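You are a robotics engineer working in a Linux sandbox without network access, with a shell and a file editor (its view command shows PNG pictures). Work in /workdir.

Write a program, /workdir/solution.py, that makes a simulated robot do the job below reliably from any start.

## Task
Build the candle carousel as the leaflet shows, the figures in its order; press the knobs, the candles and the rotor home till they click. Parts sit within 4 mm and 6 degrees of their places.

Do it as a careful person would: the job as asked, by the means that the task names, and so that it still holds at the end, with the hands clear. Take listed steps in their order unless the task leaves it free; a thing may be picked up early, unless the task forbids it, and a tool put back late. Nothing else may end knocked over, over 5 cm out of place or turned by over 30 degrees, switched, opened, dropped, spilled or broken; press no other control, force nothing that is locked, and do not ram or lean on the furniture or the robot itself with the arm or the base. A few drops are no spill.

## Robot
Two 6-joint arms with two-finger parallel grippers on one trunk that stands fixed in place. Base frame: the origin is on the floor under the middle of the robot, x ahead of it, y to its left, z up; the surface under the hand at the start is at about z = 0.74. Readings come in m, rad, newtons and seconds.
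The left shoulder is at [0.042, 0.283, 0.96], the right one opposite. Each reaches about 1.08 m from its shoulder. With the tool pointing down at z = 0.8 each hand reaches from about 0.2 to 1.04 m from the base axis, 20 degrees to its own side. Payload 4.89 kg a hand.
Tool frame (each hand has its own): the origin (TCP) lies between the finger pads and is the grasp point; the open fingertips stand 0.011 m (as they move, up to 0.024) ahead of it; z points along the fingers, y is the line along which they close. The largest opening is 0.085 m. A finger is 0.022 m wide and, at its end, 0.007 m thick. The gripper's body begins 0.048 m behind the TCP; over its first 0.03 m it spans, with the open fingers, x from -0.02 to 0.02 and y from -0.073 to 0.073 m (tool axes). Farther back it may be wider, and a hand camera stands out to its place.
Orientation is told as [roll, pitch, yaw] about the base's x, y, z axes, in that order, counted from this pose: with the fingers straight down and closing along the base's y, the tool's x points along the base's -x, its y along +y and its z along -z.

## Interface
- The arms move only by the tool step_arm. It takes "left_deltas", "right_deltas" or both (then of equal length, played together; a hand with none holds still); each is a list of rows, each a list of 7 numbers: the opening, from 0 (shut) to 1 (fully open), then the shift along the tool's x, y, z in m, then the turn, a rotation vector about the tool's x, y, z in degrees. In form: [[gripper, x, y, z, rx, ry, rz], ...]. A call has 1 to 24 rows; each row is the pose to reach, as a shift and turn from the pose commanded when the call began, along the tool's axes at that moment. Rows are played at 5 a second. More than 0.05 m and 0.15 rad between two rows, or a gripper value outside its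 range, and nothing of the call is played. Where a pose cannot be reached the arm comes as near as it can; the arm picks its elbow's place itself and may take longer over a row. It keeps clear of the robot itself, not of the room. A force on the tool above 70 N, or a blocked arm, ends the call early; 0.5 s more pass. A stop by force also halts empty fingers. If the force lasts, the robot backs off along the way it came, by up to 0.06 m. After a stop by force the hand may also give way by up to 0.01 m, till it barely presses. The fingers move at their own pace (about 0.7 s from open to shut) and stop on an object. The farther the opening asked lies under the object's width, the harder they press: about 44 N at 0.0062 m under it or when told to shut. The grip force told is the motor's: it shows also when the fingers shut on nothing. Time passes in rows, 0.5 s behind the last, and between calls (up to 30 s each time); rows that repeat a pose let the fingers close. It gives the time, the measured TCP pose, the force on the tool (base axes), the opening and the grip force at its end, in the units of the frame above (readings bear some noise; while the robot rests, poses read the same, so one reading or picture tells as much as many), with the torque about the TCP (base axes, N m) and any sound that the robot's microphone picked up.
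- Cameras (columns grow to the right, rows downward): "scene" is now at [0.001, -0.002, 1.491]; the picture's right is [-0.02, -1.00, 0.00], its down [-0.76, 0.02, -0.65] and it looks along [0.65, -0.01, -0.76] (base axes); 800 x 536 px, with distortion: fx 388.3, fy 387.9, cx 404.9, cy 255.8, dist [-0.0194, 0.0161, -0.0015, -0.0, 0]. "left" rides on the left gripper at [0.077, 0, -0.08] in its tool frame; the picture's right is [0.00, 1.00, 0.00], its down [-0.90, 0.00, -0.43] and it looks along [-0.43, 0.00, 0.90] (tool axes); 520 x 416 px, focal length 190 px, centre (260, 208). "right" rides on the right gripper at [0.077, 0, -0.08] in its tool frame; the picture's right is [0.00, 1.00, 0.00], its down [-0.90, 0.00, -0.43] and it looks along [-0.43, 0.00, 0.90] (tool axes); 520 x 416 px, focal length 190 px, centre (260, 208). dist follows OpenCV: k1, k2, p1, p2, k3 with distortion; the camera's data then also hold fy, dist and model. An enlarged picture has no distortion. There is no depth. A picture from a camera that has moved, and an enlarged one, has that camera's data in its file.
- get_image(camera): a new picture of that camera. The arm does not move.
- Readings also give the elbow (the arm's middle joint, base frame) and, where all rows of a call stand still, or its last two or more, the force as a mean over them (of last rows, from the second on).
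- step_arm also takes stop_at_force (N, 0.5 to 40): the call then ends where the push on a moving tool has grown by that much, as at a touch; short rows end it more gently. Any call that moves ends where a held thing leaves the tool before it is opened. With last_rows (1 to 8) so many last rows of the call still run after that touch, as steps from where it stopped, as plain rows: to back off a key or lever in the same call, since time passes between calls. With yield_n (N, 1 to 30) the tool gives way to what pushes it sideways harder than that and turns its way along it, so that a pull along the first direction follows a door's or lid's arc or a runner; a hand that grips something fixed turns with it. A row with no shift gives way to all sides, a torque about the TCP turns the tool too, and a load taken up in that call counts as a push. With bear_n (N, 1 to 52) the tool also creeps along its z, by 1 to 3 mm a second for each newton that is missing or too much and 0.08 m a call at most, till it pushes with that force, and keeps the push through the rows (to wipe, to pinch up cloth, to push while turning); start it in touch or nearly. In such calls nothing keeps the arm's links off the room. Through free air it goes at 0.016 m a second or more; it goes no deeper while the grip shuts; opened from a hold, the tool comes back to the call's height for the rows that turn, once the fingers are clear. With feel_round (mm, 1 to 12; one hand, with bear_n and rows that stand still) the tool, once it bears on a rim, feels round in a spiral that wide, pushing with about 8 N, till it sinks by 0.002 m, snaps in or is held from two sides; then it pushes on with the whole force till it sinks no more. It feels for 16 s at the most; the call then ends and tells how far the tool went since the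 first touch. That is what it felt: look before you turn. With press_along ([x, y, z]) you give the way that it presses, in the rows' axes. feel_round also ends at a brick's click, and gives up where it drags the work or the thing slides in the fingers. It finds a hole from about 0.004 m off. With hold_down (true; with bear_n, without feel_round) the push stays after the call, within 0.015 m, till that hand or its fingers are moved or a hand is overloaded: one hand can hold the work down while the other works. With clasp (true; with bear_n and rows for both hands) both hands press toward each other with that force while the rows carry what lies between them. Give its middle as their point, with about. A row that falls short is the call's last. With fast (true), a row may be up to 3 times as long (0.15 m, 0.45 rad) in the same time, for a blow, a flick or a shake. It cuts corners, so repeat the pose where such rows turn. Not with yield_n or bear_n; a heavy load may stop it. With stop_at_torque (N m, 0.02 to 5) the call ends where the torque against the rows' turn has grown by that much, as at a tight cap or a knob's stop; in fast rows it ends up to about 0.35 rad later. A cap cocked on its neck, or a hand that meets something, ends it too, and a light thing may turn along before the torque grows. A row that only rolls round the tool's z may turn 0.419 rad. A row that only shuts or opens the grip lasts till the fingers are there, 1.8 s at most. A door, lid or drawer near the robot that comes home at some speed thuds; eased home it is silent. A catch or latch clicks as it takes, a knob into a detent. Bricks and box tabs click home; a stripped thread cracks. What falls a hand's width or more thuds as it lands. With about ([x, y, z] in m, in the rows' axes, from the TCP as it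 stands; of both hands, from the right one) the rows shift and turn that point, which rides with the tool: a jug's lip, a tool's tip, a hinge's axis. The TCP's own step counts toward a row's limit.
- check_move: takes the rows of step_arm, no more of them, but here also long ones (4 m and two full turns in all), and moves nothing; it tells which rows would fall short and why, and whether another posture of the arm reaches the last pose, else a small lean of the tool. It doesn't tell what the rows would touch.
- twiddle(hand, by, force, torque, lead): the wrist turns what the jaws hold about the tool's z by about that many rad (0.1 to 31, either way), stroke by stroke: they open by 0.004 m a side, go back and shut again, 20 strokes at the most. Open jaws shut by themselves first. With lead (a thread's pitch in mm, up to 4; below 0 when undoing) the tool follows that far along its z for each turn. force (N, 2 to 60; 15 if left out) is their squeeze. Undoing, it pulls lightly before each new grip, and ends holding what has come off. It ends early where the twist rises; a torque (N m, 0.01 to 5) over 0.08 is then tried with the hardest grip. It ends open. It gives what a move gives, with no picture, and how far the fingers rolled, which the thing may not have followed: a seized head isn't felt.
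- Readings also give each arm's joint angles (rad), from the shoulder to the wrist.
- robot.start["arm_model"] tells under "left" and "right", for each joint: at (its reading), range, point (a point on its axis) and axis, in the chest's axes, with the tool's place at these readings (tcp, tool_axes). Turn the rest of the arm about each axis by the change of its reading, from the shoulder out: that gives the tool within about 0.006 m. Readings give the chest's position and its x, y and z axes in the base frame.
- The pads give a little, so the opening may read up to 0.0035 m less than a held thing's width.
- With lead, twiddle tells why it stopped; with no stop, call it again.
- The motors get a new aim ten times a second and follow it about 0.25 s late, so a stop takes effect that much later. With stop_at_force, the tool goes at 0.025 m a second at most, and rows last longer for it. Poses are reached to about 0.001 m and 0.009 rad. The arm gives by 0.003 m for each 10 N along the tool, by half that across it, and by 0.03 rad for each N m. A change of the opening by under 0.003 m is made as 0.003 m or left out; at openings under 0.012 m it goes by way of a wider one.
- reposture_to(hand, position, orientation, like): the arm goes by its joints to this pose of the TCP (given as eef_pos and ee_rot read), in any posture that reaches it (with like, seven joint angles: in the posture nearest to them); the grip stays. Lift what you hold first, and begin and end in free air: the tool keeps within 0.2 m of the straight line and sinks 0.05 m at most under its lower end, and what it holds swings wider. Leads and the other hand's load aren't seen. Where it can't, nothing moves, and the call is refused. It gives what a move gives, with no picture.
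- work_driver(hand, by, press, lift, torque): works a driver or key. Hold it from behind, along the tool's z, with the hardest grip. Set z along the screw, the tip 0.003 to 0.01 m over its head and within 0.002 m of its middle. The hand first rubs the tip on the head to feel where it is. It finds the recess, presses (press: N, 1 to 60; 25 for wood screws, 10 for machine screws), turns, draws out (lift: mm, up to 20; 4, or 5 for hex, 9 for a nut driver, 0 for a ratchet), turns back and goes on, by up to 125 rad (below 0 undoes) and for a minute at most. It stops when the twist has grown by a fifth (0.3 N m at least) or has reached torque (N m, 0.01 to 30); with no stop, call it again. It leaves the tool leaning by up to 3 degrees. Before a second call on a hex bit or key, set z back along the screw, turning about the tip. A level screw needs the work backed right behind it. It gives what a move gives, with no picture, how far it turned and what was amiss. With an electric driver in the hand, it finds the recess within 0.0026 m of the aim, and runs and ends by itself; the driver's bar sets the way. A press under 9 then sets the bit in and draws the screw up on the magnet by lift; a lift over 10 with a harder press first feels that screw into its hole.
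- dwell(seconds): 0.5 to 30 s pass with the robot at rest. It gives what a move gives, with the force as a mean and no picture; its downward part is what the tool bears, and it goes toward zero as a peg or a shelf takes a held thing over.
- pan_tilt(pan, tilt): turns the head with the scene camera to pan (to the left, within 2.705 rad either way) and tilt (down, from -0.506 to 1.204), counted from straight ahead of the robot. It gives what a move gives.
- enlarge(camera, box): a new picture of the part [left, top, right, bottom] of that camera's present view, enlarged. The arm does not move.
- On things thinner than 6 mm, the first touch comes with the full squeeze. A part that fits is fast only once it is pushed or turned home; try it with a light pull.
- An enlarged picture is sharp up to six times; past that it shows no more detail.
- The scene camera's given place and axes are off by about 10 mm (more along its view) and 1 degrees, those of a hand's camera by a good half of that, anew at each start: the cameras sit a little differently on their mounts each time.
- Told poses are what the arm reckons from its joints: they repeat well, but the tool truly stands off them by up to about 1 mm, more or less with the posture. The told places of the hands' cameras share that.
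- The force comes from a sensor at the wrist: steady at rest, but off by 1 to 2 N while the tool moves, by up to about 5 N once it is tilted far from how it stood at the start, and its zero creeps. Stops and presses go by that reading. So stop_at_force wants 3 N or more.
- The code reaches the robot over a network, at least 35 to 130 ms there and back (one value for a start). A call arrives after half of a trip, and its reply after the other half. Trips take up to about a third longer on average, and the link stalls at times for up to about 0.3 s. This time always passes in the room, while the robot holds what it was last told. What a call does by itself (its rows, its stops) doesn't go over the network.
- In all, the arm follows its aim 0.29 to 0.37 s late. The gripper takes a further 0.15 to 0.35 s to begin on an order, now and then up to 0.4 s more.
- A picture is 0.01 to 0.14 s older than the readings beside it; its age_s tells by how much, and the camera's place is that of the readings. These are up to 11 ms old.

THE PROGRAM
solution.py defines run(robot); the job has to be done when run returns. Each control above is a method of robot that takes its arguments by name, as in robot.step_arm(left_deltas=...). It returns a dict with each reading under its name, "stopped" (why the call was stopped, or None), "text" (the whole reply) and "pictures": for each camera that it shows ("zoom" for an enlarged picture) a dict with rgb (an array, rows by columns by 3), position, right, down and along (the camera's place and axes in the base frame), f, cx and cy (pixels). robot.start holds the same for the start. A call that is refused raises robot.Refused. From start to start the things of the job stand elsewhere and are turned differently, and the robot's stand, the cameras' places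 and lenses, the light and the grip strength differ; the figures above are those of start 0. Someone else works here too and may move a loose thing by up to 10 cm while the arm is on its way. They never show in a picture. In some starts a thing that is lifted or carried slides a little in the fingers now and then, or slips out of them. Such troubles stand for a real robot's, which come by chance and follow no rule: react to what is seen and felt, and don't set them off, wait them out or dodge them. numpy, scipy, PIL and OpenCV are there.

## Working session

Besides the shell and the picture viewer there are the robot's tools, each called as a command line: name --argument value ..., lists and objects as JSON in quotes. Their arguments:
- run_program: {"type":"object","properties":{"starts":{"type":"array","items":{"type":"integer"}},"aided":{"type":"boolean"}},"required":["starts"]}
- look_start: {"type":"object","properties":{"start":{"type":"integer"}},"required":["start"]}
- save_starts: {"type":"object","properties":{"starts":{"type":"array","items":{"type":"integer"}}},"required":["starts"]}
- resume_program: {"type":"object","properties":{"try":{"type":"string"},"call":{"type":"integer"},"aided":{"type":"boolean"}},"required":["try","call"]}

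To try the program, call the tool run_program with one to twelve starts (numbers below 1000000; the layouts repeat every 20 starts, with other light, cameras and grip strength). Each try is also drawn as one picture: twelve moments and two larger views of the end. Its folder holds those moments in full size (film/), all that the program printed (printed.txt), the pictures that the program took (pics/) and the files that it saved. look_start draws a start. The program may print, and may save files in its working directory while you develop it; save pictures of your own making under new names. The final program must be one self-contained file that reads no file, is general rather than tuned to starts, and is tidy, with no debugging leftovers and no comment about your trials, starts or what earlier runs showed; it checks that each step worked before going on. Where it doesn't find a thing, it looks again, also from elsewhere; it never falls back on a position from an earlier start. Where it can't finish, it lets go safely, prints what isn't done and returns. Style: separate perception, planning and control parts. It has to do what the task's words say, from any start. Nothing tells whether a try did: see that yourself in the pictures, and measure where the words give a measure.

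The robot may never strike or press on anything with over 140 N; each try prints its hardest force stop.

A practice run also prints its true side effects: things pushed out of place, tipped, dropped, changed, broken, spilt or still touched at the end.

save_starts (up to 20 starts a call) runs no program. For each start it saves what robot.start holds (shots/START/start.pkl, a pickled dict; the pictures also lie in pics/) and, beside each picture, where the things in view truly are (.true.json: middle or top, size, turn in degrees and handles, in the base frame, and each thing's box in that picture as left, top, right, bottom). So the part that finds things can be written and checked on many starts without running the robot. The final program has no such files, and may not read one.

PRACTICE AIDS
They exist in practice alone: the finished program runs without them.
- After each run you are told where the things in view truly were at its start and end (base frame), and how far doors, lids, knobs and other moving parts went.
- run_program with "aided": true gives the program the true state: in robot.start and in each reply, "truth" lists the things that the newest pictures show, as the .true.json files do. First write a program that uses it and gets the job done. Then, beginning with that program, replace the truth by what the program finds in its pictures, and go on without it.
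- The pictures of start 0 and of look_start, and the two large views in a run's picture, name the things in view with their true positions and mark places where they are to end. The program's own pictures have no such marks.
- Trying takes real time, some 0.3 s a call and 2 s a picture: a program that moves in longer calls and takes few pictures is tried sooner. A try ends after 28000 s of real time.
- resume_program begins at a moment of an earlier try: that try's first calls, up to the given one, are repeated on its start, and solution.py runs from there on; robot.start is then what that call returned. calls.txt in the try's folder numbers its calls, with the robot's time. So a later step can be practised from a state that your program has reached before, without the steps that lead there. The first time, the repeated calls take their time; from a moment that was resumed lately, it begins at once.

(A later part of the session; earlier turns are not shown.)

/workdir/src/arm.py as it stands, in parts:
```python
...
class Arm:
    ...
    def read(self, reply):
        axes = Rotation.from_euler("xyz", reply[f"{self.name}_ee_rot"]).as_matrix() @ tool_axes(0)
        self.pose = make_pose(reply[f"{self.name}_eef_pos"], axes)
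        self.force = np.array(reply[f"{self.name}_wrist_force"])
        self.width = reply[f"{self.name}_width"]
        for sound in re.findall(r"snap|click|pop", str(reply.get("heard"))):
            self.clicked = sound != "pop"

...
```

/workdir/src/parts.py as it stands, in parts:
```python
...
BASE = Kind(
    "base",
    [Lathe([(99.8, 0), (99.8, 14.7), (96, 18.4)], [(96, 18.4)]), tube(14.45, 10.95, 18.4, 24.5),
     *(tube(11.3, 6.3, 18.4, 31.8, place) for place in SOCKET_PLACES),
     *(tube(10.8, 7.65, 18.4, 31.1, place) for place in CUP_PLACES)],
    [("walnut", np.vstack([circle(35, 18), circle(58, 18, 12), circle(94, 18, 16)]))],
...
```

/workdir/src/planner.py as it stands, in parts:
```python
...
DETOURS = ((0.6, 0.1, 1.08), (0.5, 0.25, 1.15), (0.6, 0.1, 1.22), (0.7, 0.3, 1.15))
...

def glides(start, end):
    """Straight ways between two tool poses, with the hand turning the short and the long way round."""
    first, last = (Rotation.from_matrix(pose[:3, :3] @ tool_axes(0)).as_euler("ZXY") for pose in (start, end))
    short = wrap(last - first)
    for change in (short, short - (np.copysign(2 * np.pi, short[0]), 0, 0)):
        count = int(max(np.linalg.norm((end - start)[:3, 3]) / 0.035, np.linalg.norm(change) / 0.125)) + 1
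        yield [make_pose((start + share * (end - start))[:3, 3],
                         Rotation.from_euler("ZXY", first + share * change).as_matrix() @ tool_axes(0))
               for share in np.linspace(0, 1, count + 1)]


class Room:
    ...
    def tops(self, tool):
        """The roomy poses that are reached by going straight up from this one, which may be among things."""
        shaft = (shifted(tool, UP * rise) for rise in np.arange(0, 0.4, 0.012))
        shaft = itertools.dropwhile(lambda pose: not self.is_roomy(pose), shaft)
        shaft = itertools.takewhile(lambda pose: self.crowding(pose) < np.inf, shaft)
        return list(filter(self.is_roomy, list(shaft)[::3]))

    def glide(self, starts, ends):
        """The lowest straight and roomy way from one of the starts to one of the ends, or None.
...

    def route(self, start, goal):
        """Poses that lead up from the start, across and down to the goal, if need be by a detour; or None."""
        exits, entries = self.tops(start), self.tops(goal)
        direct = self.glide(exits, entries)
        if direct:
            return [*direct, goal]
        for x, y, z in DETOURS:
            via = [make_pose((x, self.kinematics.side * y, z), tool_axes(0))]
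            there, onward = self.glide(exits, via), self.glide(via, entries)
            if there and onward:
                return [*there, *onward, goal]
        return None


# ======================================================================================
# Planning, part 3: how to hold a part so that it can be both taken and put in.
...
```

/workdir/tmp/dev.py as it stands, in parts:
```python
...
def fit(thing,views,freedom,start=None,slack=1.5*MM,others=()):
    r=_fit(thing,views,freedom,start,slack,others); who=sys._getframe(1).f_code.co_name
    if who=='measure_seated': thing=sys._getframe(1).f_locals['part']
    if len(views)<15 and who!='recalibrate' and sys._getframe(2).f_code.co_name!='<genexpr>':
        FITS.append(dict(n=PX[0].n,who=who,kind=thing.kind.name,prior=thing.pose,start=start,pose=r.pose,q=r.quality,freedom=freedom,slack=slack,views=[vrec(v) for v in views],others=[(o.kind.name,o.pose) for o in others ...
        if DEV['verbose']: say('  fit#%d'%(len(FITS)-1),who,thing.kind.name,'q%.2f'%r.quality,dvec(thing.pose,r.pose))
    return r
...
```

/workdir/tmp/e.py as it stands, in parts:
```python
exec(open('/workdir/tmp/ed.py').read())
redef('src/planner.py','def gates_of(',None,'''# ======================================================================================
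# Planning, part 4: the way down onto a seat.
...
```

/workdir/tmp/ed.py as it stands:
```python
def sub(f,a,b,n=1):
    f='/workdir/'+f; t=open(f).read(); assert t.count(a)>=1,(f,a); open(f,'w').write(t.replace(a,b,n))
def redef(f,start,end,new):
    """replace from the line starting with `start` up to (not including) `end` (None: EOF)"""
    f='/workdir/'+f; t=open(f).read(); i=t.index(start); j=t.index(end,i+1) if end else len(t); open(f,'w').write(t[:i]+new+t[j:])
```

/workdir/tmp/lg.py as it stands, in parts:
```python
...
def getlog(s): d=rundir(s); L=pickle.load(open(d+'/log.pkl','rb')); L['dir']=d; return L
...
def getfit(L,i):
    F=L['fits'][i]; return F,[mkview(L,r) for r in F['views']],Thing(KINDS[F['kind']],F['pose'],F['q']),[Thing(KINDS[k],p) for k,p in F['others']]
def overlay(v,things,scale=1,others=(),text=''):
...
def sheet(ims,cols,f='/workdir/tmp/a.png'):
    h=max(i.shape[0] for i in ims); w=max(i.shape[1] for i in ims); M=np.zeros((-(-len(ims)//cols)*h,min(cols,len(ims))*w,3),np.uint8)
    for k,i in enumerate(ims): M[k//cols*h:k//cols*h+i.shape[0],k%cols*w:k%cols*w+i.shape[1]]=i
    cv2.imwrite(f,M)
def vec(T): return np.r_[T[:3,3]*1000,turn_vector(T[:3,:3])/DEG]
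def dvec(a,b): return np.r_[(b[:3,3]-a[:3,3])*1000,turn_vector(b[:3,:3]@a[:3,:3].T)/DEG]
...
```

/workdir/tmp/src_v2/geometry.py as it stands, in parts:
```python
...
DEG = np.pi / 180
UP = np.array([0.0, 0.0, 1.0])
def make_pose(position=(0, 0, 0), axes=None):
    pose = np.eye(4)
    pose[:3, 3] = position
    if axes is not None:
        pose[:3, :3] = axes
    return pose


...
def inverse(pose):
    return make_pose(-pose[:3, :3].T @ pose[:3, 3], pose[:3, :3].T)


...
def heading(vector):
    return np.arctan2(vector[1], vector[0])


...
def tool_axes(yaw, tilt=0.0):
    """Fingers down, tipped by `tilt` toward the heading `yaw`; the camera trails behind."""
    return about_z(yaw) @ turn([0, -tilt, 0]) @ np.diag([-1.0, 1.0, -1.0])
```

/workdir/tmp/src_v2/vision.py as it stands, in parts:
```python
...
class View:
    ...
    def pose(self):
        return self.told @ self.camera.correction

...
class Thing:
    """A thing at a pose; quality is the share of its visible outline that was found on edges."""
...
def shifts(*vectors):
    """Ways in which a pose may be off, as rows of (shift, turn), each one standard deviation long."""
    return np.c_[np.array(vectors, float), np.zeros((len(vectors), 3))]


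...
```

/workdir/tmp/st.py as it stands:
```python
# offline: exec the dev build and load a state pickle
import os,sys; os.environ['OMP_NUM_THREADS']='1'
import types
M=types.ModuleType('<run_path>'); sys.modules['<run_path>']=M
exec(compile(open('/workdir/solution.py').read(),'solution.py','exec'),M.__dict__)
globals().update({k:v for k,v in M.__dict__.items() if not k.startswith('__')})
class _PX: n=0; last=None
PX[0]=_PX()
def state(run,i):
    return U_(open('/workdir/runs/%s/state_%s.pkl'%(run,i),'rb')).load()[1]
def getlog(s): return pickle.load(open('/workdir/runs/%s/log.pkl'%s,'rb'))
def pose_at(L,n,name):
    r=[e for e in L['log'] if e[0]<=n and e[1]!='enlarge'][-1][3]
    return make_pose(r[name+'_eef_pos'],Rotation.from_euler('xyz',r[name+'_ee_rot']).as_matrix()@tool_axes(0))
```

```bash
cd /workdir && python - <<'E'
exec(open('tmp/ed.py').read())
redef('src/planner.py','    def route(self, start, goal):','\n\n# =====','''    def route(self, start, goal):
        """Poses that lead up from the start, across and down to the goal, if need be by detours; or None."""
        exits, entries = self.tops(start), self.tops(goal)
        if not (exits and entries):
            return None
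        stations = [exits, [righted(exits[0])], [righted(entries[0])], entries]
        stations += [[make_pose((x, self.kinematics.side * y, z), tool_axes(0))] for x, y, z in DETOURS]
        detours = range(4, len(stations))
        leg = functools.cache(lambda first, second: self.glide(stations[first], stations[second]))
        for vias in ((), (1,), (2,), (1, 2), *((k,) for k in detours), *((1, k, 2) for k in detours)):
            pairs = list(zip((0, *vias), (*vias, 3)))
            if all(leg(*pair) for pair in pairs):
                return [*(pose for pair in pairs for pose in leg(*pair)), goal]
        return None
''')
sub('src/planner.py','''def glides(start, end):
    """Straight ways between two tool poses, with the hand turning the short and the long way round."""
    first, last = (Rotation.from_matrix(pose[:3, :3] @ tool_axes(0)).as_euler("ZXY") for pose in (start, end))
''','''def hand_angles(tool):
    return Rotation.from_matrix(tool[:3, :3] @ tool_axes(0)).as_euler("ZXY")


def righted(tool):
    """A pose somewhat higher, with the fingers straight down."""
    return make_pose(tool[:3, 3] + UP * 0.06, tool_axes(hand_angles(tool)[0]))


def glides(start, end):
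    """Straight ways between two tool poses, with the hand turning the short and the long way round."""
    first, last = hand_angles(start), hand_angles(end)
''')
E
./mk "DEV['keys']=('Trouble','Error','NOT','END','TOP','WANTED'); DEV['halt_lost']=True; DEV['maxrec']=5"; python tmp/p4.py 4 & python tmp/p4.py 8 16; wait
```

```text
2339 lines
4 beaR0.5 spiR0.2 turR0.9 stage10.3 gnoR0.8 snoR1.1 firR0.8 posR0.3 posR0.3 croR0.5 knoR0.7 knoR1.0 canR0.4 canR0.4 canR0.4 canR0.5 rotR0.3 18s
8 beaR0.5 spiR0.2 turR1.0 gnoL1.7 snoL1.1 firR1.2 posR0.3 posR0.3 croR0.4 knoL1.1 knoR1.0 canR0.4 canR0.4 canR0.4 canR0.6 rotR0.2 19s
16 beaR0.5 spiR0.2 turR0.9 gnoR0.8 snoR0.9 firR1.2 posR0.3 posR0.3 croR3.6 knoR0.9 knoR2.3 canR0.4 canR0.4 canR0.4 canR0.4 rotR0.3 22s
```

run_program --starts '[23,26,20,21]'

```text
start 23: the program ran to its end; ended at 483 s after 365 calls; force stops 0; side effects: none; picture: runs/022_start23/film.png
truly, at the start (base frame, m): carousel base middle [0.663, 0.089, 0.756], turned -82.0 degrees; spindle bearing middle [0.712, -0.075, 0.749], turned -16.0 degrees; carousel spindle middle [0.805, -0.198, 0.832], turned 86.0 degrees; carousel turntable middle [0.53, 0.305, 0.752], turned 31.0 degrees; wooden fir middle [0.59, -0.071, 0.766], turned -151.0 degrees; wooden snowman middle [0.471, -0.254, 0.763], turned 102.0 degrees; wooden gnome middle [0.514, -0.155, 0.766], turned 13.0 degrees; carousel post middle [0.81, -0.129, 0.819], turned 86.0 degrees; carousel post middle [0.801, -0.267, 0.819], turned 86.0 degrees; carousel crossbar middle [0.818, 0.077, 0.745], turned 82.0 degrees; post knob middle [0.485, 0.117, 0.749], turned 124.0 degrees; post knob middle [0.516, -0.02, 0.749], turned -144.0 degrees; carousel rotor middle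 [0.713, 0.322, 0.761], turned 0.0 degrees; carousel candle middle [0.758, -0.126, 0.778], turned 86.0 degrees; carousel candle middle [0.755, -0.172, 0.778], turned 86.0 degrees; carousel candle middle [0.752, -0.217, 0.778], turned 86.0 degrees
truly, at the end (base frame, m): carousel base middle [0.655, 0.032, 0.756], turned -80.0 degrees; spindle bearing middle [0.654, 0.034, 0.77], turned -89.0 degrees; carousel spindle middle [0.61, 0.053, 0.839], turned 83.0 degrees; carousel turntable middle [0.638, 0.041, 0.795], turned 34.0 degrees; wooden fir middle [0.59, -0.071, 0.766], turned -151.0 degrees; wooden snowman middle [0.471, -0.254, 0.763], turned 102.0 degrees; wooden gnome middle [0.605, 0.077, 0.779], turned -33.0 degrees; carousel post middle [0.81, -0.129, 0.819], turned 86.0 degrees; carousel post middle [0.801, -0.267, 0.819], turned 86.0 degrees; carousel crossbar middle [0.818, 0.077, 0.745], turned 82.0 degrees; post knob middle [0.485, 0.117, 0.749], turned 124.0 degrees; post knob middle [0.516, -0.02, 0.749], turned -144.0 degrees; carousel rotor middle [0.713, 0.322, 0.761], turned 0.0 degrees; carousel candle middle [0.758, -0.126, 0.778], turned 86.0 degrees; carousel candle middle [0.755, -0.171, 0.778], turned 86.0 degrees; carousel candle middle [0.752, -0.217, 0.778], turned 86.0 degrees
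Trouble: the base is not where it was.
Trouble: the spindle is not where it was put.
[365]  recovered; loose: [('crossbar', [818.0, 76.0, 745.0], 0), ('rotor', [714.0, 322.0, 760.0], 0), ('snowman', [471.0, -254.0, 765.0], 0), ('fir', [590.0, -72.0, 765.0], 0), ('knob', [517.0, -21.0, 748.0], 90), ('knob', [486.0, 116.0, 748.0], 90), ('gnome', [901.0, 703.0, 765.0], 0)] WANTED ['spindle', 'turntable']
END t=483 open ['spindle', 'turntable', 'gnome', 'snowman', 'fir', 'post', 'post', 'crossbar', 'knob', 'knob', 'candle', 'candle', 'candle', 'candle', 'rotor']

real 666 s, calls 365

start 26: the program ran to its end; ended at 1322 s after 1013 calls; force stops 0; side effects: py fan is still touched; picture: runs/022_start26/film.png
truly, at the start (base frame, m): carousel base middle [0.495, -0.097, 0.756], turned 1.0 degrees; spindle bearing middle [0.674, -0.152, 0.749], turned -130.0 degrees; carousel spindle middle [0.774, -0.296, 0.832], turned 96.0 degrees; carousel turntable middle [0.52, 0.138, 0.752], turned -52.0 degrees; wooden fir middle [0.635, -0.204, 0.766], turned 148.0 degrees; wooden snowman middle [0.854, -0.379, 0.763], turned 61.0 degrees; wooden gnome middle [0.931, -0.341, 0.766], turned -23.0 degrees; carousel post middle [0.766, -0.227, 0.819], turned 96.0 degrees; carousel post middle [0.782, -0.364, 0.819], turned 96.0 degrees; carousel crossbar middle [0.715, -0.054, 0.745], turned 6.0 degrees; post knob middle [0.626, -0.303, 0.749], turned 21.0 degrees; post knob middle [0.717, -0.165, 0.749], turned 109.0 degrees; carousel rotor middle [0.759, 0.093, 0.761], turned 90.0 degrees; carousel candle middle [0.715, -0.233, 0.778], turned 96.0 degrees; carousel candle middle [0.72, -0.278, 0.778], turned 96.0 degrees; carousel candle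 middle [0.725, -0.324, 0.778], turned 96.0 degrees
truly, at the end (base frame, m): carousel base middle [0.481, -0.113, 0.759], turned 8.0 degrees; spindle bearing middle [0.482, -0.112, 0.77], turned -136.0 degrees; carousel spindle middle [0.627, -0.098, 0.826], turned -18.0 degrees; carousel turntable middle [0.596, -0.1, 0.782], turned -170.0 degrees; wooden fir middle [0.586, -0.121, 0.815], turned -83.0 degrees; wooden snowman middle [0.634, -0.113, 0.777], turned 70.0 degrees; wooden gnome middle [0.604, -0.063, 0.801], turned -149.0 degrees; carousel post middle [0.601, -0.039, 0.794], turned -38.0 degrees; carousel post middle [0.807, -0.148, 0.748], turned 134.0 degrees; carousel crossbar middle [0.636, -0.098, 0.839], turned 77.0 degrees; post knob middle [0.768, -0.108, 0.749], turned -170.0 degrees; post knob middle [0.427, -0.302, 0.749], turned 88.0 degrees; carousel rotor middle [0.684, -0.097, 0.905], turned -18.0 degrees; carousel candle middle [0.543, -0.167, 0.792], turned 98.0 degrees; carousel candle middle [0.439, -0.182, 0.797], turned 96.0 degrees; carousel candle middle [0.421, -0.058, 0.797], turned 143.0 degrees
Trouble: the crossbar does not go in.
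[930]   NOT HOME rotor [ 2.2 -1.7  3.3  0.5  0.4 -0.5]
Trouble: the rotor is not home.
[950]   NOT HOME rotor [-0.1  1.3  3.4 -0.2 -0.1 -0.1]
Trouble: the base is not where it was.
Trouble: the arm did not arrive.
Trouble: the base is not where it was.
Trouble: the arm did not arrive.
END t=1322 open ['rotor']

real 2075 s, calls 1013

start 20: the program ran to its end; ended at 521 s after 368 calls; force stops 0; side effects: none; picture: runs/022_start20/film.png
truly, at the start (base frame, m): carousel base middle [0.595, 0.048, 0.756], turned -180.0 degrees; spindle bearing middle [0.435, -0.036, 0.749], turned -100.0 degrees; carousel spindle middle [0.751, -0.215, 0.832], turned 96.0 degrees; carousel turntable middle [0.536, 0.242, 0.752], turned 62.0 degrees; wooden fir middle [0.525, -0.183, 0.766], turned -50.0 degrees; wooden snowman middle [0.454, -0.135, 0.763], turned 124.0 degrees; wooden gnome middle [0.405, -0.149, 0.766], turned 91.0 degrees; carousel post middle [0.744, -0.147, 0.819], turned 96.0 degrees; carousel post middle [0.758, -0.284, 0.819], turned 96.0 degrees; carousel crossbar middle [0.755, 0.056, 0.745], turned -93.0 degrees; post knob middle [0.434, -0.268, 0.749], turned -110.0 degrees; post knob middle [0.415, -0.074, 0.749], turned 171.0 degrees; carousel rotor middle [0.709, 0.251, 0.761], turned 86.0 degrees; carousel candle middle [0.692, -0.152, 0.778], turned 96.0 degrees; carousel candle middle [0.697, -0.198, 0.778], turned 96.0 degrees; carousel candle middle [0.701, -0.243, 0.778], turned 96.0 degrees
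truly, at the end (base frame, m): carousel base middle [0.62, 0.037, 0.756], turned -179.0 degrees; spindle bearing middle [0.616, 0.037, 0.77], turned -86.0 degrees; carousel spindle middle [0.568, 0.031, 0.838], turned 101.0 degrees; carousel turntable middle [0.599, 0.035, 0.795], turned 97.0 degrees; wooden fir middle [0.525, -0.183, 0.766], turned -50.0 degrees; wooden snowman middle [0.5, 0.238, 0.763], turned 79.0 degrees; wooden gnome middle [0.722, -0.043, 0.749], turned -148.0 degrees; carousel post middle [0.744, -0.147, 0.819], turned 96.0 degrees; carousel post middle [0.758, -0.284, 0.819], turned 96.0 degrees; carousel crossbar middle [0.755, 0.056, 0.745], turned -93.0 degrees; post knob middle [0.434, -0.268, 0.749], turned -110.0 degrees; post knob middle [0.415, -0.074, 0.749], turned 171.0 degrees; carousel rotor middle [0.709, 0.251, 0.761], turned 86.0 degrees; carousel candle middle [0.692, -0.152, 0.778], turned 96.0 degrees; carousel candle middle [0.697, -0.198, 0.778], turned 96.0 degrees; carousel candle middle [0.701, -0.243, 0.778], turned 96.0 degrees
Trouble: the arm did not arrive.
Trouble: the base is not where it was.
Trouble: no spindle was found.
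[368]  recovered; loose: [('snowman', [501.0, 240.0, 764.0], 0), ('crossbar', [755.0, 57.0, 745.0], 0), ('rotor', [708.0, 252.0, 761.0], 0), ('fir', [525.0, -182.0, 763.0], 0), ('knob', [415.0, -73.0, 748.0], 90), ('knob', [434.0, -267.0, 748.0], 90), ('gnome', [628.0, 559.0, 765.0], 0), ('bearing', [703.0, 611.0, 750.0], 0)] WANTED ['spindle', 'turntable']
END t=521 open ['bearing', 'spindle', 'turntable', 'gnome', 'snowman', 'fir', 'post', 'post', 'crossbar', 'knob', 'knob', 'candle', 'candle', 'candle', 'candle', 'rotor']

real 684 s, calls 368

start 21: the program ran to its end; ended at 562 s after 436 calls; force stops 0; side effects: none; picture: runs/022_start21/film.png
truly, at the start (base frame, m): carousel base middle [0.423, 0.051, 0.756], turned 122.0 degrees; spindle bearing middle [0.652, -0.296, 0.749], turned -140.0 degrees; carousel spindle middle [0.672, -0.148, 0.832], turned 92.0 degrees; carousel turntable middle [0.489, 0.288, 0.752], turned -157.0 degrees; wooden fir middle [0.409, -0.14, 0.766], turned -166.0 degrees; wooden snowman middle [0.55, -0.278, 0.763], turned 140.0 degrees; wooden gnome middle [0.546, -0.177, 0.766], turned 55.0 degrees; carousel post middle [0.669, -0.079, 0.819], turned 92.0 degrees; carousel post middle [0.675, -0.217, 0.819], turned 92.0 degrees; carousel crossbar middle [0.684, 0.107, 0.745], turned -109.0 degrees; post knob middle [0.867, -0.204, 0.749], turned 33.0 degrees; post knob middle [0.776, -0.166, 0.749], turned 1.0 degrees; carousel rotor middle [0.672, 0.306, 0.761], turned 101.0 degrees; carousel candle middle [0.617, -0.081, 0.778], turned 92.0 degrees; carousel candle middle [0.619, -0.127, 0.778], turned 92.0 degrees; carousel candle middle [0.621, -0.173, 0.778], turned 92.0 degrees
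truly, at the end (base frame, m): carousel base middle [0.423, 0.052, 0.756], turned 122.0 degrees; carousel spindle middle [0.396, 0.096, 0.838], turned 77.0 degrees; carousel turntable middle [0.412, 0.07, 0.795], turned 141.0 degrees; wooden fir middle [0.409, -0.14, 0.766], turned -166.0 degrees; wooden snowman middle [0.427, 0.073, 0.804], turned 60.0 degrees; wooden gnome middle [0.373, 0.084, 0.799], turned 28.0 degrees; carousel post middle [0.669, -0.079, 0.819], turned 92.0 degrees; carousel post middle [0.675, -0.217, 0.819], turned 92.0 degrees; carousel crossbar middle [0.684, 0.107, 0.745], turned -109.0 degrees; post knob middle [0.867, -0.204, 0.749], turned 33.0 degrees; post knob middle [0.776, -0.166, 0.749], turned 1.0 degrees; carousel rotor middle [0.672, 0.306, 0.761], turned 101.0 degrees; carousel candle middle [0.617, -0.081, 0.778], turned 92.0 degrees; carousel candle middle [0.619, -0.127, 0.778], turned 92.0 degrees; carousel candle middle [0.621, -0.173, 0.778], turned 92.0 degrees; carousel candle middle [0.623, -0.219, 0.778], turned 92.0 degrees
Trouble: the spindle is not where it was put.
[436]  recovered; loose: [('crossbar', [684.0, 107.0, 746.0], 0), ('rotor', [672.0, 306.0, 761.0], 0), ('fir', [409.0, -140.0, 765.0], 0), ('knob', [867.0, -204.0, 749.0], 90), ('knob', [775.0, -166.0, 750.0], 90), ('snowman', [826.0, 727.0, 764.0], 0), ('gnome', [633.0, 558.0, 766.0], 0)] WANTED ['spindle', 'turntable']
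END t=562 open ['spindle', 'turntable', 'gnome', 'snowman', 'fir', 'post', 'post', 'crossbar', 'knob', 'knob', 'candle', 'candle', 'candle', 'candle', 'rotor']

real 765 s, calls 436
```

```bash
cd /workdir && grep -v "sharpen\|measure_resting\|  fit#.* take " runs/022_start23/full.txt | cut -c1-150 | sed -n '1,200p' | awk 'NR>4' | head -75
```

```text
[68]   fit#6 measure_gripped bearing q0.96 [-0.2 -0.  -0.  -0.1  0.  -0. ]
Trouble: the base is not where it was.
[89]  recovered; loose: [('crossbar', [818.0, 76.0, 745.0], 0), ('rotor', [714.0, 322.0, 760.0], 0), ('turntable', [531.0, 304.0, 752.0], 0), ('snowma
[89] STEP 0 bearing 
[97]   fit#11 refined bearing q0.95 [-0.  0. -0. -0.  0.  0.]
[97]   fit#12 refined bearing q0.95 [-0.2 -0.4 -0.5 -0.1  0.   0. ]
[101]   sink False F [-2.5  0.6  4.3] part [-0.2  0.6 24.4]
[105]   sink False F [-0.7  0.2  1.6] part [-0.4 -0.7 25.3]
[109]   sink False F [-1.4  0.5  1.7] part [ 0.6 -0.5 24.9]
[114]   sink False F [-1.5 -1.2  4. ] part [ 0.2  1.2 23.7]
[120]   sink False F [-0.3  0.5  2.9] part [-1.4  0.5 25.1]
[125]   sink False F [-2.3 -0.5  3.6] part [ 0.8  1.  24.1]
[129]   sink False F [-0.7 -0.7  1.9] part [ 2.  -0.  24.9]
[135]   sink False F [-0.8  0.1  1.9] part [-0.1 -2.5 25. ]
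[139]   sink False F [-0.8  1.1  2.9] part [-1.8 -1.1 25. ]
[143]   sink False F [-0.9  0.2  3.2] part [ 0.9 -1.1 24.8]
[148]   sink False F [-1.1  1.6  4.2] part [-1.   1.8 24.2]
[152]   sink False F [-1.   1.1  2.3] part [-1.  -0.  24.8]
[160]   sink True F [-0.2 -3.2  1.1] part [ 0.9  1.2 21.8]
[161]   play 1 6 True F [ 0.  -3.1  0.9] w18.7 err [ 0.5 -0.7  0.3] part [ 0.9  1.2 21.7]
[162]   play 7 6 False F [-0.2 -0.3  0.9] w18.7 err [ 0.4 -0.9  0. ] part [ 0.8  1.4 19.2]
[171]   fit#14 measure_seated bearing q0.86 [ 1.5  0.  -0.3  0.  -0.  -0. ]
[171]   home bearing [   0.7   -0.2    0.5   -0.3    0.3 -165.3]
[171]  built bearing [ 0.7 -0.2  0. ] lean 0.3
[171] STEP 1 spindle 
[171]  plan spindle left pick -79/30/0 place -81/30/0 cost 0.4 
[180]   fit#19 measure_gripped spindle q0.86 [-0.3 -0.8  0.  -0.1  0.1 -0. ]
[187]   fit#21 measure_seated bearing q0.93 [-0.  -0.3 -0.   0.   0.  -0. ]
[189]   fit#22 refined spindle q0.96 [ 0.4  0.1  0.1  0.1 -0.2 -0. ]
[189]   fit#23 refined spindle q0.96 [ 0.3  0.4  0.1  0.6 -0.1 -0. ]
[195]   sink False F [ 1.2 -1.   2.5] part [ 0.5  0.3 35.1]
[202]   sink False F [ 0.2 -1.2  3. ] part [ 0.8 -0.9 35.1]
[210]   sink True F [ 0.7 -0.3  0.8] part [-0.2  0.2 32.8]
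[211]   play 3 6 True F [-0.3 -1.3  0.8] w6.0 err [-0.1 -0.2  0. ] part [-0.9 -0.2 26.4]
[212]   play 7 6 False F [-0.5 -1.7  2.8] w6.0 err [-0.  -0.6  0. ] part [-1.3 -0.2 22.3]
[221]   fit#25 measure_seated spindle q0.90 [ 0.5  0.5 -0.5 -0.4 -0.1 -0. ]
[221]   home spindle [  1.4   0.3  -1.6  -0.5  -0.1 149.9]
[221]  built spindle [1.4 0.3 0. ] lean 0.4
[221] STEP 2 turntable 
[221]  plan turntable left pick -75/42/0 place -81/42/0 cost 0.9 
[230]   fit#30 measure_gripped turntable q0.59 [ 0.2 -0.9  0.  -0.1 -0.   1.2]
[237]   fit#32 measure_seated spindle q0.94 [ 0.   0.7 -0.   0.3 -0.1  0. ]
[239]   fit#33 refined turntable q0.56 [-0. -0.  0. -0. -0. -0.]
[239]   fit#34 refined turntable q0.58 [ 0.  -0.4  0.1 -0.3 -0.1 -0. ]
[244]   sink True F [ 0.6 -1.6  1.4] part [  0.1   0.  195.3]
[249]   sink True F [ 0.5 -0.2  2. ] part [ -0.6  -1.1 175.4]
[251]   play 43 6 True F [ 0.6 -0.7  1.4] w16.8 err [0.3 0.1 0.5] part [-0.1 -1.2 47.9]
[252]   play 8 6 False F [ 0.  -1.6  2.6] w16.8 err [-0.5 -0.2  0. ] part [-0.3 -0.4 44.9]
[261]   fit#36 measure_seated spindle q0.94 [ 0.1 -0.   0.  -1.7 -3.1  0. ]
[261]   fit#37 measure_seated turntable q0.80 [ 0.2 -0.4  0.1 -0.5  0.1  0.3]
[261]   home turntable [  0.6  -0.4   1.1   0.    0.2 -56.4]
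[261]  built turntable [ 0.6 -0.4  0. ] lean 3.8
[261] STEP 3 gnome 
[261]  plan gnome left pick -0/25/0 place -2/28/-2 cost 0.7 
[270]   fit#42 measure_gripped gnome q0.98 [ 0.1 -0.1 -0.  -0.  -0.  -0. ]
[277]   fit#44 measure_seated spindle q0.98 [ 0.1  0.   0.   0.2  0.4 -0. ]
[277]   fit#45 measure_seated turntable q0.83 [ 0.6 -0.1  0.1  0.2 -1.1  0. ]
[279]   fit#46 refined gnome q0.99 [ 0. -0.  0. -0. -0. -0.]
[279]   fit#47 refined gnome q0.98 [ 0.3 -0.   0.  -0.  -0.4  0. ]
[280]   fit#48 measure_seated turntable q0.80 [ 0.   0.   0.   0.   0.2 -0. ]
[284]   peg height 48.1
[287]   sink False F [-3.1 -1.2  4.4] part [ 8.6 35.6 56.6]
[290]   peg height 48.0
[294]   sink True F [-1.  -1.1  2.6] part [ 8.5 33.9 54.5]
[295]   peg height 41.8
[299]   peg height 41.8
[303]   sink True F [-1.1 -1.2  2.1] part [ 9.6 33.7 54.5]
[304]   peg height 41.8
[305]   play 6 4 False F [-0.9 -1.2  3.9] w22.8 err [ 0.6 -0.1  0.1] part [ 9.6 33.9 53.6]
[314]   fit#50 measure_seated spindle q0.42 [ 0.   0.2 -0.  -9.8 -7.4 -0.2]
Trouble: the spindle is not where it was put.
[330]   fit#52 measure_seated spindle q0.30 [ 0.1  0.1 -0.5  0.3 -8.7  0.3]
[330]   UNDO spindle
[330]   UNDO turntable
[330]   UNDO gnome
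```

View /workdir/runs/022_start23/film.png

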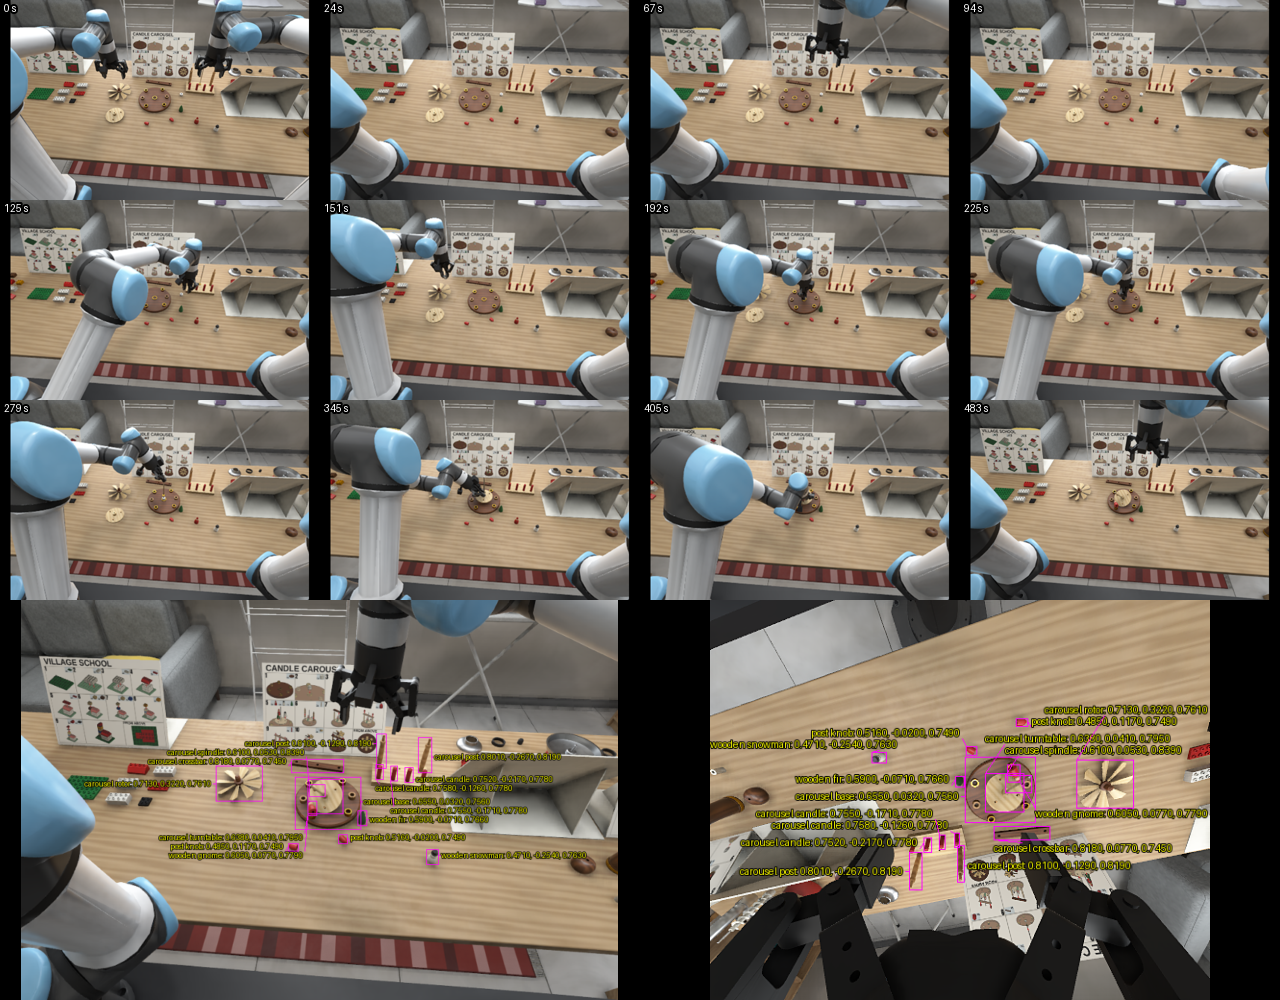

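```bash
cd /workdir && f(){ grep -v "sharpen\|measure_resting\|  fit#.* take \|refined\|measure_gripped\| built \|cal 5" runs/$1/full.txt | cut -c1-140; }; f 022_start21 | sed -n '1,70p'; echo; f 022_start20 | sed -n '1,70p'
```

```text
[43]   cal 4 q0.96 [-0.4  0.5 -0.5 -0.   0.   0.1] [-0.2 -2.8  9.8 -0.2 -0.   0.3]
[57] STEP 0 bearing 
[57]  plan bearing left pick 105/-15/0 place 107/-15/-0 cost 3.0 
[80]   sink False F [ 0.4 -0.5  2.9] part [-0.1 -0.3 23.7]
[87]   sink False F [2.4 0.2 3.1] part [ 0.7 -0.  23.5]
[92]   sink False F [0.4 0.1 1.9] part [ 0.2  0.1 23.8]
[99]   sink False F [-0.4  0.2  4.2] part [-0.9  0.8 24.4]
[106]   sink False F [0.4 0.9 2.8] part [ 0.1 -0.8 23.3]
[111]   sink False F [ 0.7 -0.4  3.3] part [ 0.5  1.4 24.2]
[116]   sink False F [1.5 0.1 2.7] part [-1.2 -0.5 24.3]
[123]   sink False F [ 1.  -1.9  3.1] part [ 1.8 -0.9 23.3]
[130]   sink False F [-0.1 -1.   2.3] part [-0.1 -2.1 24. ]
[137]   sink False F [ 0.1 -0.3  4.3] part [ 1.7  1.1 24.3]
[143]   sink False F [ 0.9 -1.1  2.5] part [-2.1  0.4 24.4]
[149]   sink False F [0.6 0.3 2. ] part [-1.3  2.4 24.1]
[157]   sink True F [ 1.5 -0.8  0.3] part [ 0.9 -1.5 22. ]
[158]   play 1 6 True F [ 2.3 -3.  -0.1] w18.5 err [-0.4  0.3  1.3] part [ 1.3 -1.5 22.7]
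[159]   play 7 6 True F [ 0.6 -3.6  5.9] w18.5 err [-0.3  0.3  3.9] part [ 1.2 -1.6 18.3]
[168]   fit#11 measure_seated bearing q0.97 [-0.1 -2.1 -0.7  0.   0.  -0. ]
[168]   home bearing [   0.3   -0.5    0.3    0.     0.1 -120. ]
[168] STEP 1 spindle 
[168]  plan spindle left pick 92/-0/0 place 92/-0/0 cost 0.2 
[184]   fit#18 measure_seated bearing q0.95 [-0.   0.1  0.  -0.  -0.   0. ]
[193]   sink True F [ 0.1 -0.5  0.3] part [ 0.4 -0.9 32.3]
[194]   play 2 6 True F [-0.1 -0.8 -0.4] w5.5 err [ 0.3 -0.4  0.1] part [ 0.3 -0.7 26.5]
[195]   play 8 6 False F [ 0.3 -0.8  0.5] w5.5 err [ 0.3 -0.4  0. ] part [ 0.3 -0.7 23.1]
[204]   fit#22 measure_seated spindle q0.89 [-0.8 -1.1  0.8 -0.   0.  -0. ]
[204]   home spindle [-0.7 -1.1  0.5  0.2 -0.1 90. ]
[204] STEP 2 turntable 
[204]  plan turntable left pick 38/42/0 place 47/42/0 cost 0.9 
[220]   fit#29 measure_seated spindle q0.98 [ 0.3 -0.4 -0.  -0.1 -0.3 -0. ]
[228]   sink True F [ 1.2 -0.5 -0.3] part [ -0.4   1.3 195.3]
[233]   sink True F [ 1.  -1.8 -1.3] part [ -0.8   0.5 175.3]
[235]   play 43 6 True F [ 1.4 -1.5  0.2] w16.8 err [0.5 0.1 0.1] part [-0.9  0.1 47.5]
[236]   play 8 6 False F [ 1.3 -0.9  1. ] w16.8 err [0.1 0.3 0. ] part [-0.6  0.3 44.5]
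[245]   fit#33 measure_seated spindle q0.94 [ 0.  -0.2 -0.   0.1  2.5  0. ]
[245]   fit#34 measure_seated turntable q0.85 [ 0.4  0.1  0.6 -0.  -2.1 -0. ]
[245]   home turntable [ -0.1  -0.4   0.7  -1.7  -0.9 -65.9]
[245] STEP 3 gnome 
[245]  plan gnome left pick 15/25/0 place -3/25/-0 cost 1.7 
[261]   fit#41 measure_seated spindle q0.97 [ 0.1  0.2 -0.  -0.1 -1.3  0. ]
[261]   fit#42 measure_seated turntable q0.85 [-0.3 -0.2  0.   0.1  0.8 -0.1]
[264]   fit#45 measure_seated turntable q0.83 [-0.  -0.   0.   0.1  0.3  0.1]
[266]   peg height 50.1
[270]   sink True F [ 1.  -0.5  0.1] part [18.6 28.  57.3]
[271]   peg height 51.1
[281]   fit#47 measure_seated spindle q0.98 [-0.3  0.2  0.  -1.3 -5.6 -0. ]
[281]   fit#48 measure_seated turntable q0.76 [ 0.5  0.2  0.1 -0.  -0.9  0. ]
[281]   fit#49 measure_seated gnome q0.94 [-0.6  0.2  0.5 -0.1  0.6 -0. ]
[281]   home gnome [  0.2  -0.2   1.6   0.1   0.7 -45. ]
[281] STEP 4 snowman 
[281]  plan snowman right pick -60/35/0 place -109/34/6 cost 1.4 
[299]   fit#56 measure_seated spindle q0.95 [ 0.5 -0.1  0.  -0.1 -0.4  0. ]
[299]   fit#57 measure_seated turntable q0.77 [-0.9 -0.3 -0.1 -0.6  1.9 -0.1]
[302]   fit#60 measure_seated turntable q0.75 [-0.1  0.   0.   0.  -0.   2. ]
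[304]   peg height 52.9
[308]   sink True F [-0.2 -1.5 -0.6] part [ 16.3 -31.2  58.3]
[309]   peg height 47.3
[313]   peg height 50.4
[317]   sink True F [ 0.2 -1.4 -0.9] part [ 15.1 -31.   57.4]
[318]   peg height 47.4
[323]   peg height 50.4
[327]   sink True F [ 0.6 -1.6 -0.6] part [ 15.7 -29.8  58.3]
[328]   peg height 47.3
[333]   peg height 50.4
[337]   sink True F [ 0.3 -1.6 -0.3] part [ 17.  -30.5  57.3]
[338]   peg height 45.8
[342]   peg height 48.8
[346]   sink True F [ 0.2 -1.  -0.3] part [ 14.5 -30.7  57.7]
[347]   peg height 46.3

[59] STEP 0 bearing 
[59]  plan bearing left pick -105/-0/0 place -104/-0/-0 cost 0.2 
[81]   sink False F [-0.2  0.5  3.6] part [ 0.5  0.3 23.9]
[87]   sink False F [-0.7  0.3  5.2] part [-0.5 -0.2 24.6]
[91]   sink False F [-0.5  0.3  1.6] part [ 0.3 -1.4 24.6]
[98]   sink False F [-0.9  0.6  5. ] part [-0.5  1.9 24.8]
[105]   sink False F [-0.8 -0.3  4.4] part [-1.  -0.2 24.7]
[112]   sink False F [-0.5  1.3  2.9] part [ 2.2 -0.7 23.7]
[116]   sink False F [ 0.3 -0.3  0.7] part [ 0.7  1.7 24.7]
[120]   sink False F [-0.4  0.9  2.5] part [-1.3  0.5 24.6]
[125]   sink False F [0.5 0.6 2.5] part [ 1.2 -0.2 23.6]
[129]   sink False F [-0.9 -0.1  2.1] part [-1.  -1.3 24.8]
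[135]   sink True F [-0.4 -0.4  0.3] part [ 1.6  0.4 20.8]
[136]   play 1 6 True F [-0.6 -0.6  0.4] w19.6 err [-0.1 -0.6 -0.7] part [ 1.6  0.4 20.7]
[137]   play 7 6 False F [ 0.4 -1.4  0.9] w19.6 err [ 0.1 -0.3 -0. ] part [ 1.8  0.7 18.7]
[146]   fit#11 measure_seated bearing q0.95 [-1.7 -0.2 -0.3  0.  -0.  -0. ]
[146]   home bearing [ 0.2  0.5 -0.   0.1  0.1 -0.2]
[146] STEP 1 spindle 
[146]  plan spindle left pick -69/15/0 place -75/15/0 cost 0.3 
[162]   fit#18 measure_seated bearing q0.89 [-0. -0.  0. -0.  0.  0.]
[170]   sink False F [ 0.2 -0.9  4. ] part [-0.4  0.5 36.3]
[177]   sink True F [ 0.1 -0.9  0.4] part [ 0.5  0.2 33.3]
[178]   play 3 6 True F [ 0.5 -0.9 -0.6] w6.0 err [0.4 0.1 0.7] part [ 0.8  0.9 27.1]
[179]   play 7 6 False F [ 0.  -0.2  1.4] w6.0 err [ 0.4 -0.   0. ] part [ 0.8  0.8 23.8]
[188]   fit#22 measure_seated spindle q0.95 [-0.9 -0.3 -0.5 -0.2 -0.   0. ]
[188]   home spindle [-0.3  0.1 -0.1  0.   0.  90. ]
[188] STEP 2 turntable 
[188]  plan turntable left pick -43/42/0 place -15/42/-0 cost 1.0 
[204]   fit#29 measure_seated spindle q0.93 [ 0.   0.4 -0.   0.1 -0.  -0. ]
[211]   sink True F [ 0.9 -1.   0.3] part [  0.3   1.3 195.3]
[216]   sink True F [ 1.2 -1.4  0.5] part [ -0.1   1.4 175.3]
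[218]   play 43 6 True F [ 0.4 -1.5  0.3] w16.8 err [-0.2  0.3  0.4] part [-0.3  1.2 47.9]
[219]   play 8 6 False F [ 0.6 -1.5  2.1] w16.8 err [-0.3  0.5  0. ] part [-0.4  1.4 45.3]
[228]   fit#33 measure_seated spindle q0.91 [ 0.2 -0.2 -0.  -0.7  0.5  0. ]
[228]   fit#34 measure_seated turntable q0.84 [-0.3  0.3 -0.   0.3  0.2  0.5]
[228]   home turntable [ 0.7  0.1  0.9  0.1 -0.1  3.8]
[228] STEP 3 gnome 
[228]  plan gnome left pick -45/35/-0 place 64/34/0 cost 1.1 
[244]   fit#41 measure_seated spindle q0.96 [-0.2  0.1  0.   0.   0.6 -0. ]
[244]   fit#42 measure_seated turntable q0.81 [ 0.4  0.4  0.   0.4 -0.6 -0. ]
[247]   fit#45 measure_seated turntable q0.73 [ 0.1 -0.   0.   0.   0.1 -0.1]
[251]   peg height 51.2
[255]   sink False F [-1.5 -2.4  3. ] part [-15.6 -31.3  58. ]
[260]   peg height 47.7
[264]   sink True F [-0.2  1.5  0.8] part [-15.5 -29.   57.3]
[265]   peg height 46.1
[273]   ! stopped in row 3 (left hand): the held thing left the tool; the commanded pose is now the measured one
Trouble: the arm did not arrive.
[273]  recovered; loose: [('crossbar', [755.0, 57.0, 745.0], 0), ('rotor', [708.0, 252.0, 761.0], 0), ('snowman', [454.0, -135.0, 763.0], 0)
[273] STEP 4 snowman t=370
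[273]  plan snowman left pick -60/35/0 place -56/35/-1 cost 0.8 
Trouble: the base is not where it was.
[306]   fit#55 measure_seated spindle q0.32 [ 0.3 -0.2 -0.2 -8.3 -8.9  0.3]
[306]   UNDO spindle
[306]   UNDO turntable
[306]   UNDO gnome
[306]  recovered; loose: [('crossbar', [755.0, 57.0, 745.0], 0), ('rotor', [708.0, 252.0, 761.0], 0), ('fir', [525.0, -182.0, 763.0], 0), ('
[306] STEP 1 spindle 
[311]   play 7 4 False F [ 1.5 -0.7 -0.5] w24.0 err [0.6 0.3 0. ] part [-112.6  204.4    0.5]
Trouble: no spindle was found.
[333]   fit#59 measure_seated bearing q0.24 [-2.6 -0.3 -3.8  0.  -0.  -0. ]
[333]   UNDO bearing
[368]  recovered; loose: [('snowman', [501.0, 240.0, 764.0], 0), ('crossbar', [755.0, 57.0, 745.0], 0), ('rotor', [708.0, 252.0, 761.0], 0),
END t=521 open ['bearing', 'spindle', 'turntable', 'gnome', 'snowman', 'fir', 'post', 'post', 'crossbar', 'knob', 'knob', 'candle', 'candle'
```

```bash
cd /workdir && for s in 21 20 23; do grep "fit#" runs/022_start$s/full.txt | sed -n '1,16p' | grep -i "bearing\|base" | cut -c1-100; grep "cal " runs/022_start$s/full.txt; done; cat > tmp/q5.py <<'E'
exec(open('/workdir/tmp/lg.py').read().split("if __name__")[0])
ims=[]
for s in sys.argv[1:]:
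    L=getlog(s); F=L['fits']
    i=next(k for k,f in enumerate(F) if f['who']=='refined' and f['kind']=='bearing')
    b=[k for k,f in enumerate(F[:i]) if f['kind']=='base'][-1]
    f,V,t,o=getfit(L,i); base=Thing(BASE,F[b]['pose']); v=V[0]
    print(s,'base yaw',heading(base.pose[:3,0])/DEG,'bearing in tool',vec(inverse(v.tool)@t.pose))
    r=fit(base,V,shifts((.002,0,0),(0,.002,0)),others=[t]); print('  ring shift',dvec(base.pose,r.pose),r.quality)
    ims.append(overlay(v,[t,base],1.5,[t],s))
sheet(ims,2)
E
python tmp/q5.py 022_start21 022_start20 022_start23 022_start26
```

```text
[62]   fit#2 sharpen bearing q0.96 [ 0.  -1.   0.4  0.   0.   0. ]
[62]   fit#3 measure_resting bearing q0.97 [ 0. -0.  0.  0.  0.  0.]
[65]   fit#4 take bearing q0.99 [-0.1  0.1  0.   0.   0.   0. ]
[65]   fit#5 take bearing q0.97 [-0.1  0.  -0.   0.   0.   0. ]
[67]   fit#6 measure_gripped bearing q0.80 [ 0.5  0.9 -0.   0.1 -0.2 -0. ]
[74]   fit#7 sharpen base q0.95 [ 0.1  0.2 -0.1 -0.  -0.   0. ]
[76]   fit#8 refined bearing q0.88 [ 0.2 -0.  -0.   0.  -0.1 -0. ]
[76]   fit#9 refined bearing q0.86 [-0.   0.3 -1.7 -2.  -0.7 -0. ]
[168]   fit#10 sharpen base q0.95 [-0.2 -0.3 -0.  -0.  -0.   0. ]
[168]   fit#11 measure_seated bearing q0.97 [-0.1 -2.1 -0.7  0.   0.  -0. ]
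[184]   fit#17 sharpen base q0.98 [-0.  -0.4  0.2 -0.  -0.  -0. ]
[43]   cal 4 q0.96 [-0.4  0.5 -0.5 -0.   0.   0.1] [-0.2 -2.8  9.8 -0.2 -0.   0.3]
[57]   cal 5 q0.97 [ 0.8 -1.4  0.1 -0.  -0.   0. ] [-7.1  4.1 -4.   0.7  0.1 -0.5]
[63]   fit#2 sharpen bearing q0.95 [-0.1  0.6  0.8  0.   0.   0. ]
[63]   fit#3 measure_resting bearing q0.96 [ 0.  0.  0.  0.  0. -0.]
[66]   fit#4 take bearing q0.96 [-0.2 -0.3 -0.6  0.   0.   0. ]
[66]   fit#5 take bearing q0.96 [-0.  -0.  -0.2  0.   0.   0. ]
[68]   fit#6 measure_gripped bearing q0.89 [ 0.5 -0.  -0.  -0.  -0.1  0. ]
[75]   fit#7 sharpen base q0.96 [-0.  -0.   0.1 -0.   0.  -0. ]
[77]   fit#8 refined bearing q0.92 [ 0. -0. -0. -0. -0. -0.]
[77]   fit#9 refined bearing q0.93 [-0.  -0.3 -0.4  0.  -0.  -0. ]
[146]   fit#10 sharpen base q0.96 [ 0.1  0.  -0.2  0.  -0.   0. ]
[146]   fit#11 measure_seated bearing q0.95 [-1.7 -0.2 -0.3  0.  -0.  -0. ]
[162]   fit#17 sharpen base q0.97 [-0.1  0.1 -0.1 -0.  -0.   0. ]
[45]   cal 5 q0.96 [ 1.4 -1.4  0.8  0.  -0.   0. ] [-2.6 -2.1 -1.7  0.2 -0.3 -0.1]
[59]   cal 5 q0.97 [-1.9  1.7 -1.1  0.   0.   0.2] [ 2.1 -0.7  5.2 -0.5 -0.3 -0. ]
[63]   fit#2 sharpen bearing q0.95 [0.3 0.6 0.5 0.  0.  0. ]
[63]   fit#3 measure_resting bearing q0.96 [-0.  0.  0. -0. -0. -0.]
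[66]   fit#4 take bearing q0.94 [ 0.2 -0.2 -0.6  0.   0.   0. ]
[66]   fit#5 take bearing q0.94 [ 0.  -0.  -0.2  0.   0.   0. ]
[68]   fit#6 measure_gripped bearing q0.96 [-0.2 -0.  -0.  -0.1  0.  -0. ]
[75]   fit#7 sharpen base q0.06 [ 0.1  0.9  0.1  0.   0.  -0.1]
[89]   fit#8 sharpen base q0.07 [-0.5  0.4  0.9 -0.   0.  -0.1]
[89]   fit#9 sharpen base q0.92 [-0.3  0.2 -0.3  0.   0.  -0.4]
[95]   fit#10 sharpen base q0.96 [-0.1  0.3 -0.1  0.   0.  -0. ]
[97]   fit#11 refined bearing q0.95 [-0.  0. -0. -0.  0.  0.]
[97]   fit#12 refined bearing q0.95 [-0.2 -0.4 -0.5 -0.1  0.   0. ]
[171]   fit#13 sharpen base q0.95 [-0.1 -0.6 -0.   0.   0.   0. ]
[171]   fit#14 measure_seated bearing q0.86 [ 1.5  0.  -0.3  0.  -0.  -0. ]
[45]   cal 5 q0.94 [-2.2 -0.  -0.1 -0.   0.   0.4] [ 1.7  1.6 -7.   0.4  0.4  0.2]
[59]   cal 5 q0.97 [ 2.8  0.5 -0.1 -0.  -0.  -0.6] [-2.  -5.4 -2.9  0.3 -0.3 -0.2]
022_start21 base yaw 122.40430777493704 bearing in tool [  -8.01   -0.91   32.83 -134.67  103.38  -17.33]
  ring shift [0.45 0.12 0.   0.   0.   0.  ] 0.8209068432460217
022_start20 base yaw 0.5329455377933744 bearing in tool [  0.09   0.53  32.34 142.76 109.39  -0.14]
  ring shift [ 0.22 -0.17  0.    0.    0.    0.  ] 0.9189776264980517
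022_start23 base yaw 99.36629844408981 bearing in tool [  0.27  -0.2   32.32  68.76 166.33   0.12]
  ring shift [-0.37 -0.25  0.    0.    0.    0.  ] 0.8742720033650893
022_start26 base yaw 0.8864406300161858 bearing in tool [   0.22   -0.67   32.75   -0.18 -179.73   -0.38]
  ring shift [-0.04 -0.01  0.    0.    0.    0.  ] 0.8873497482186437
```

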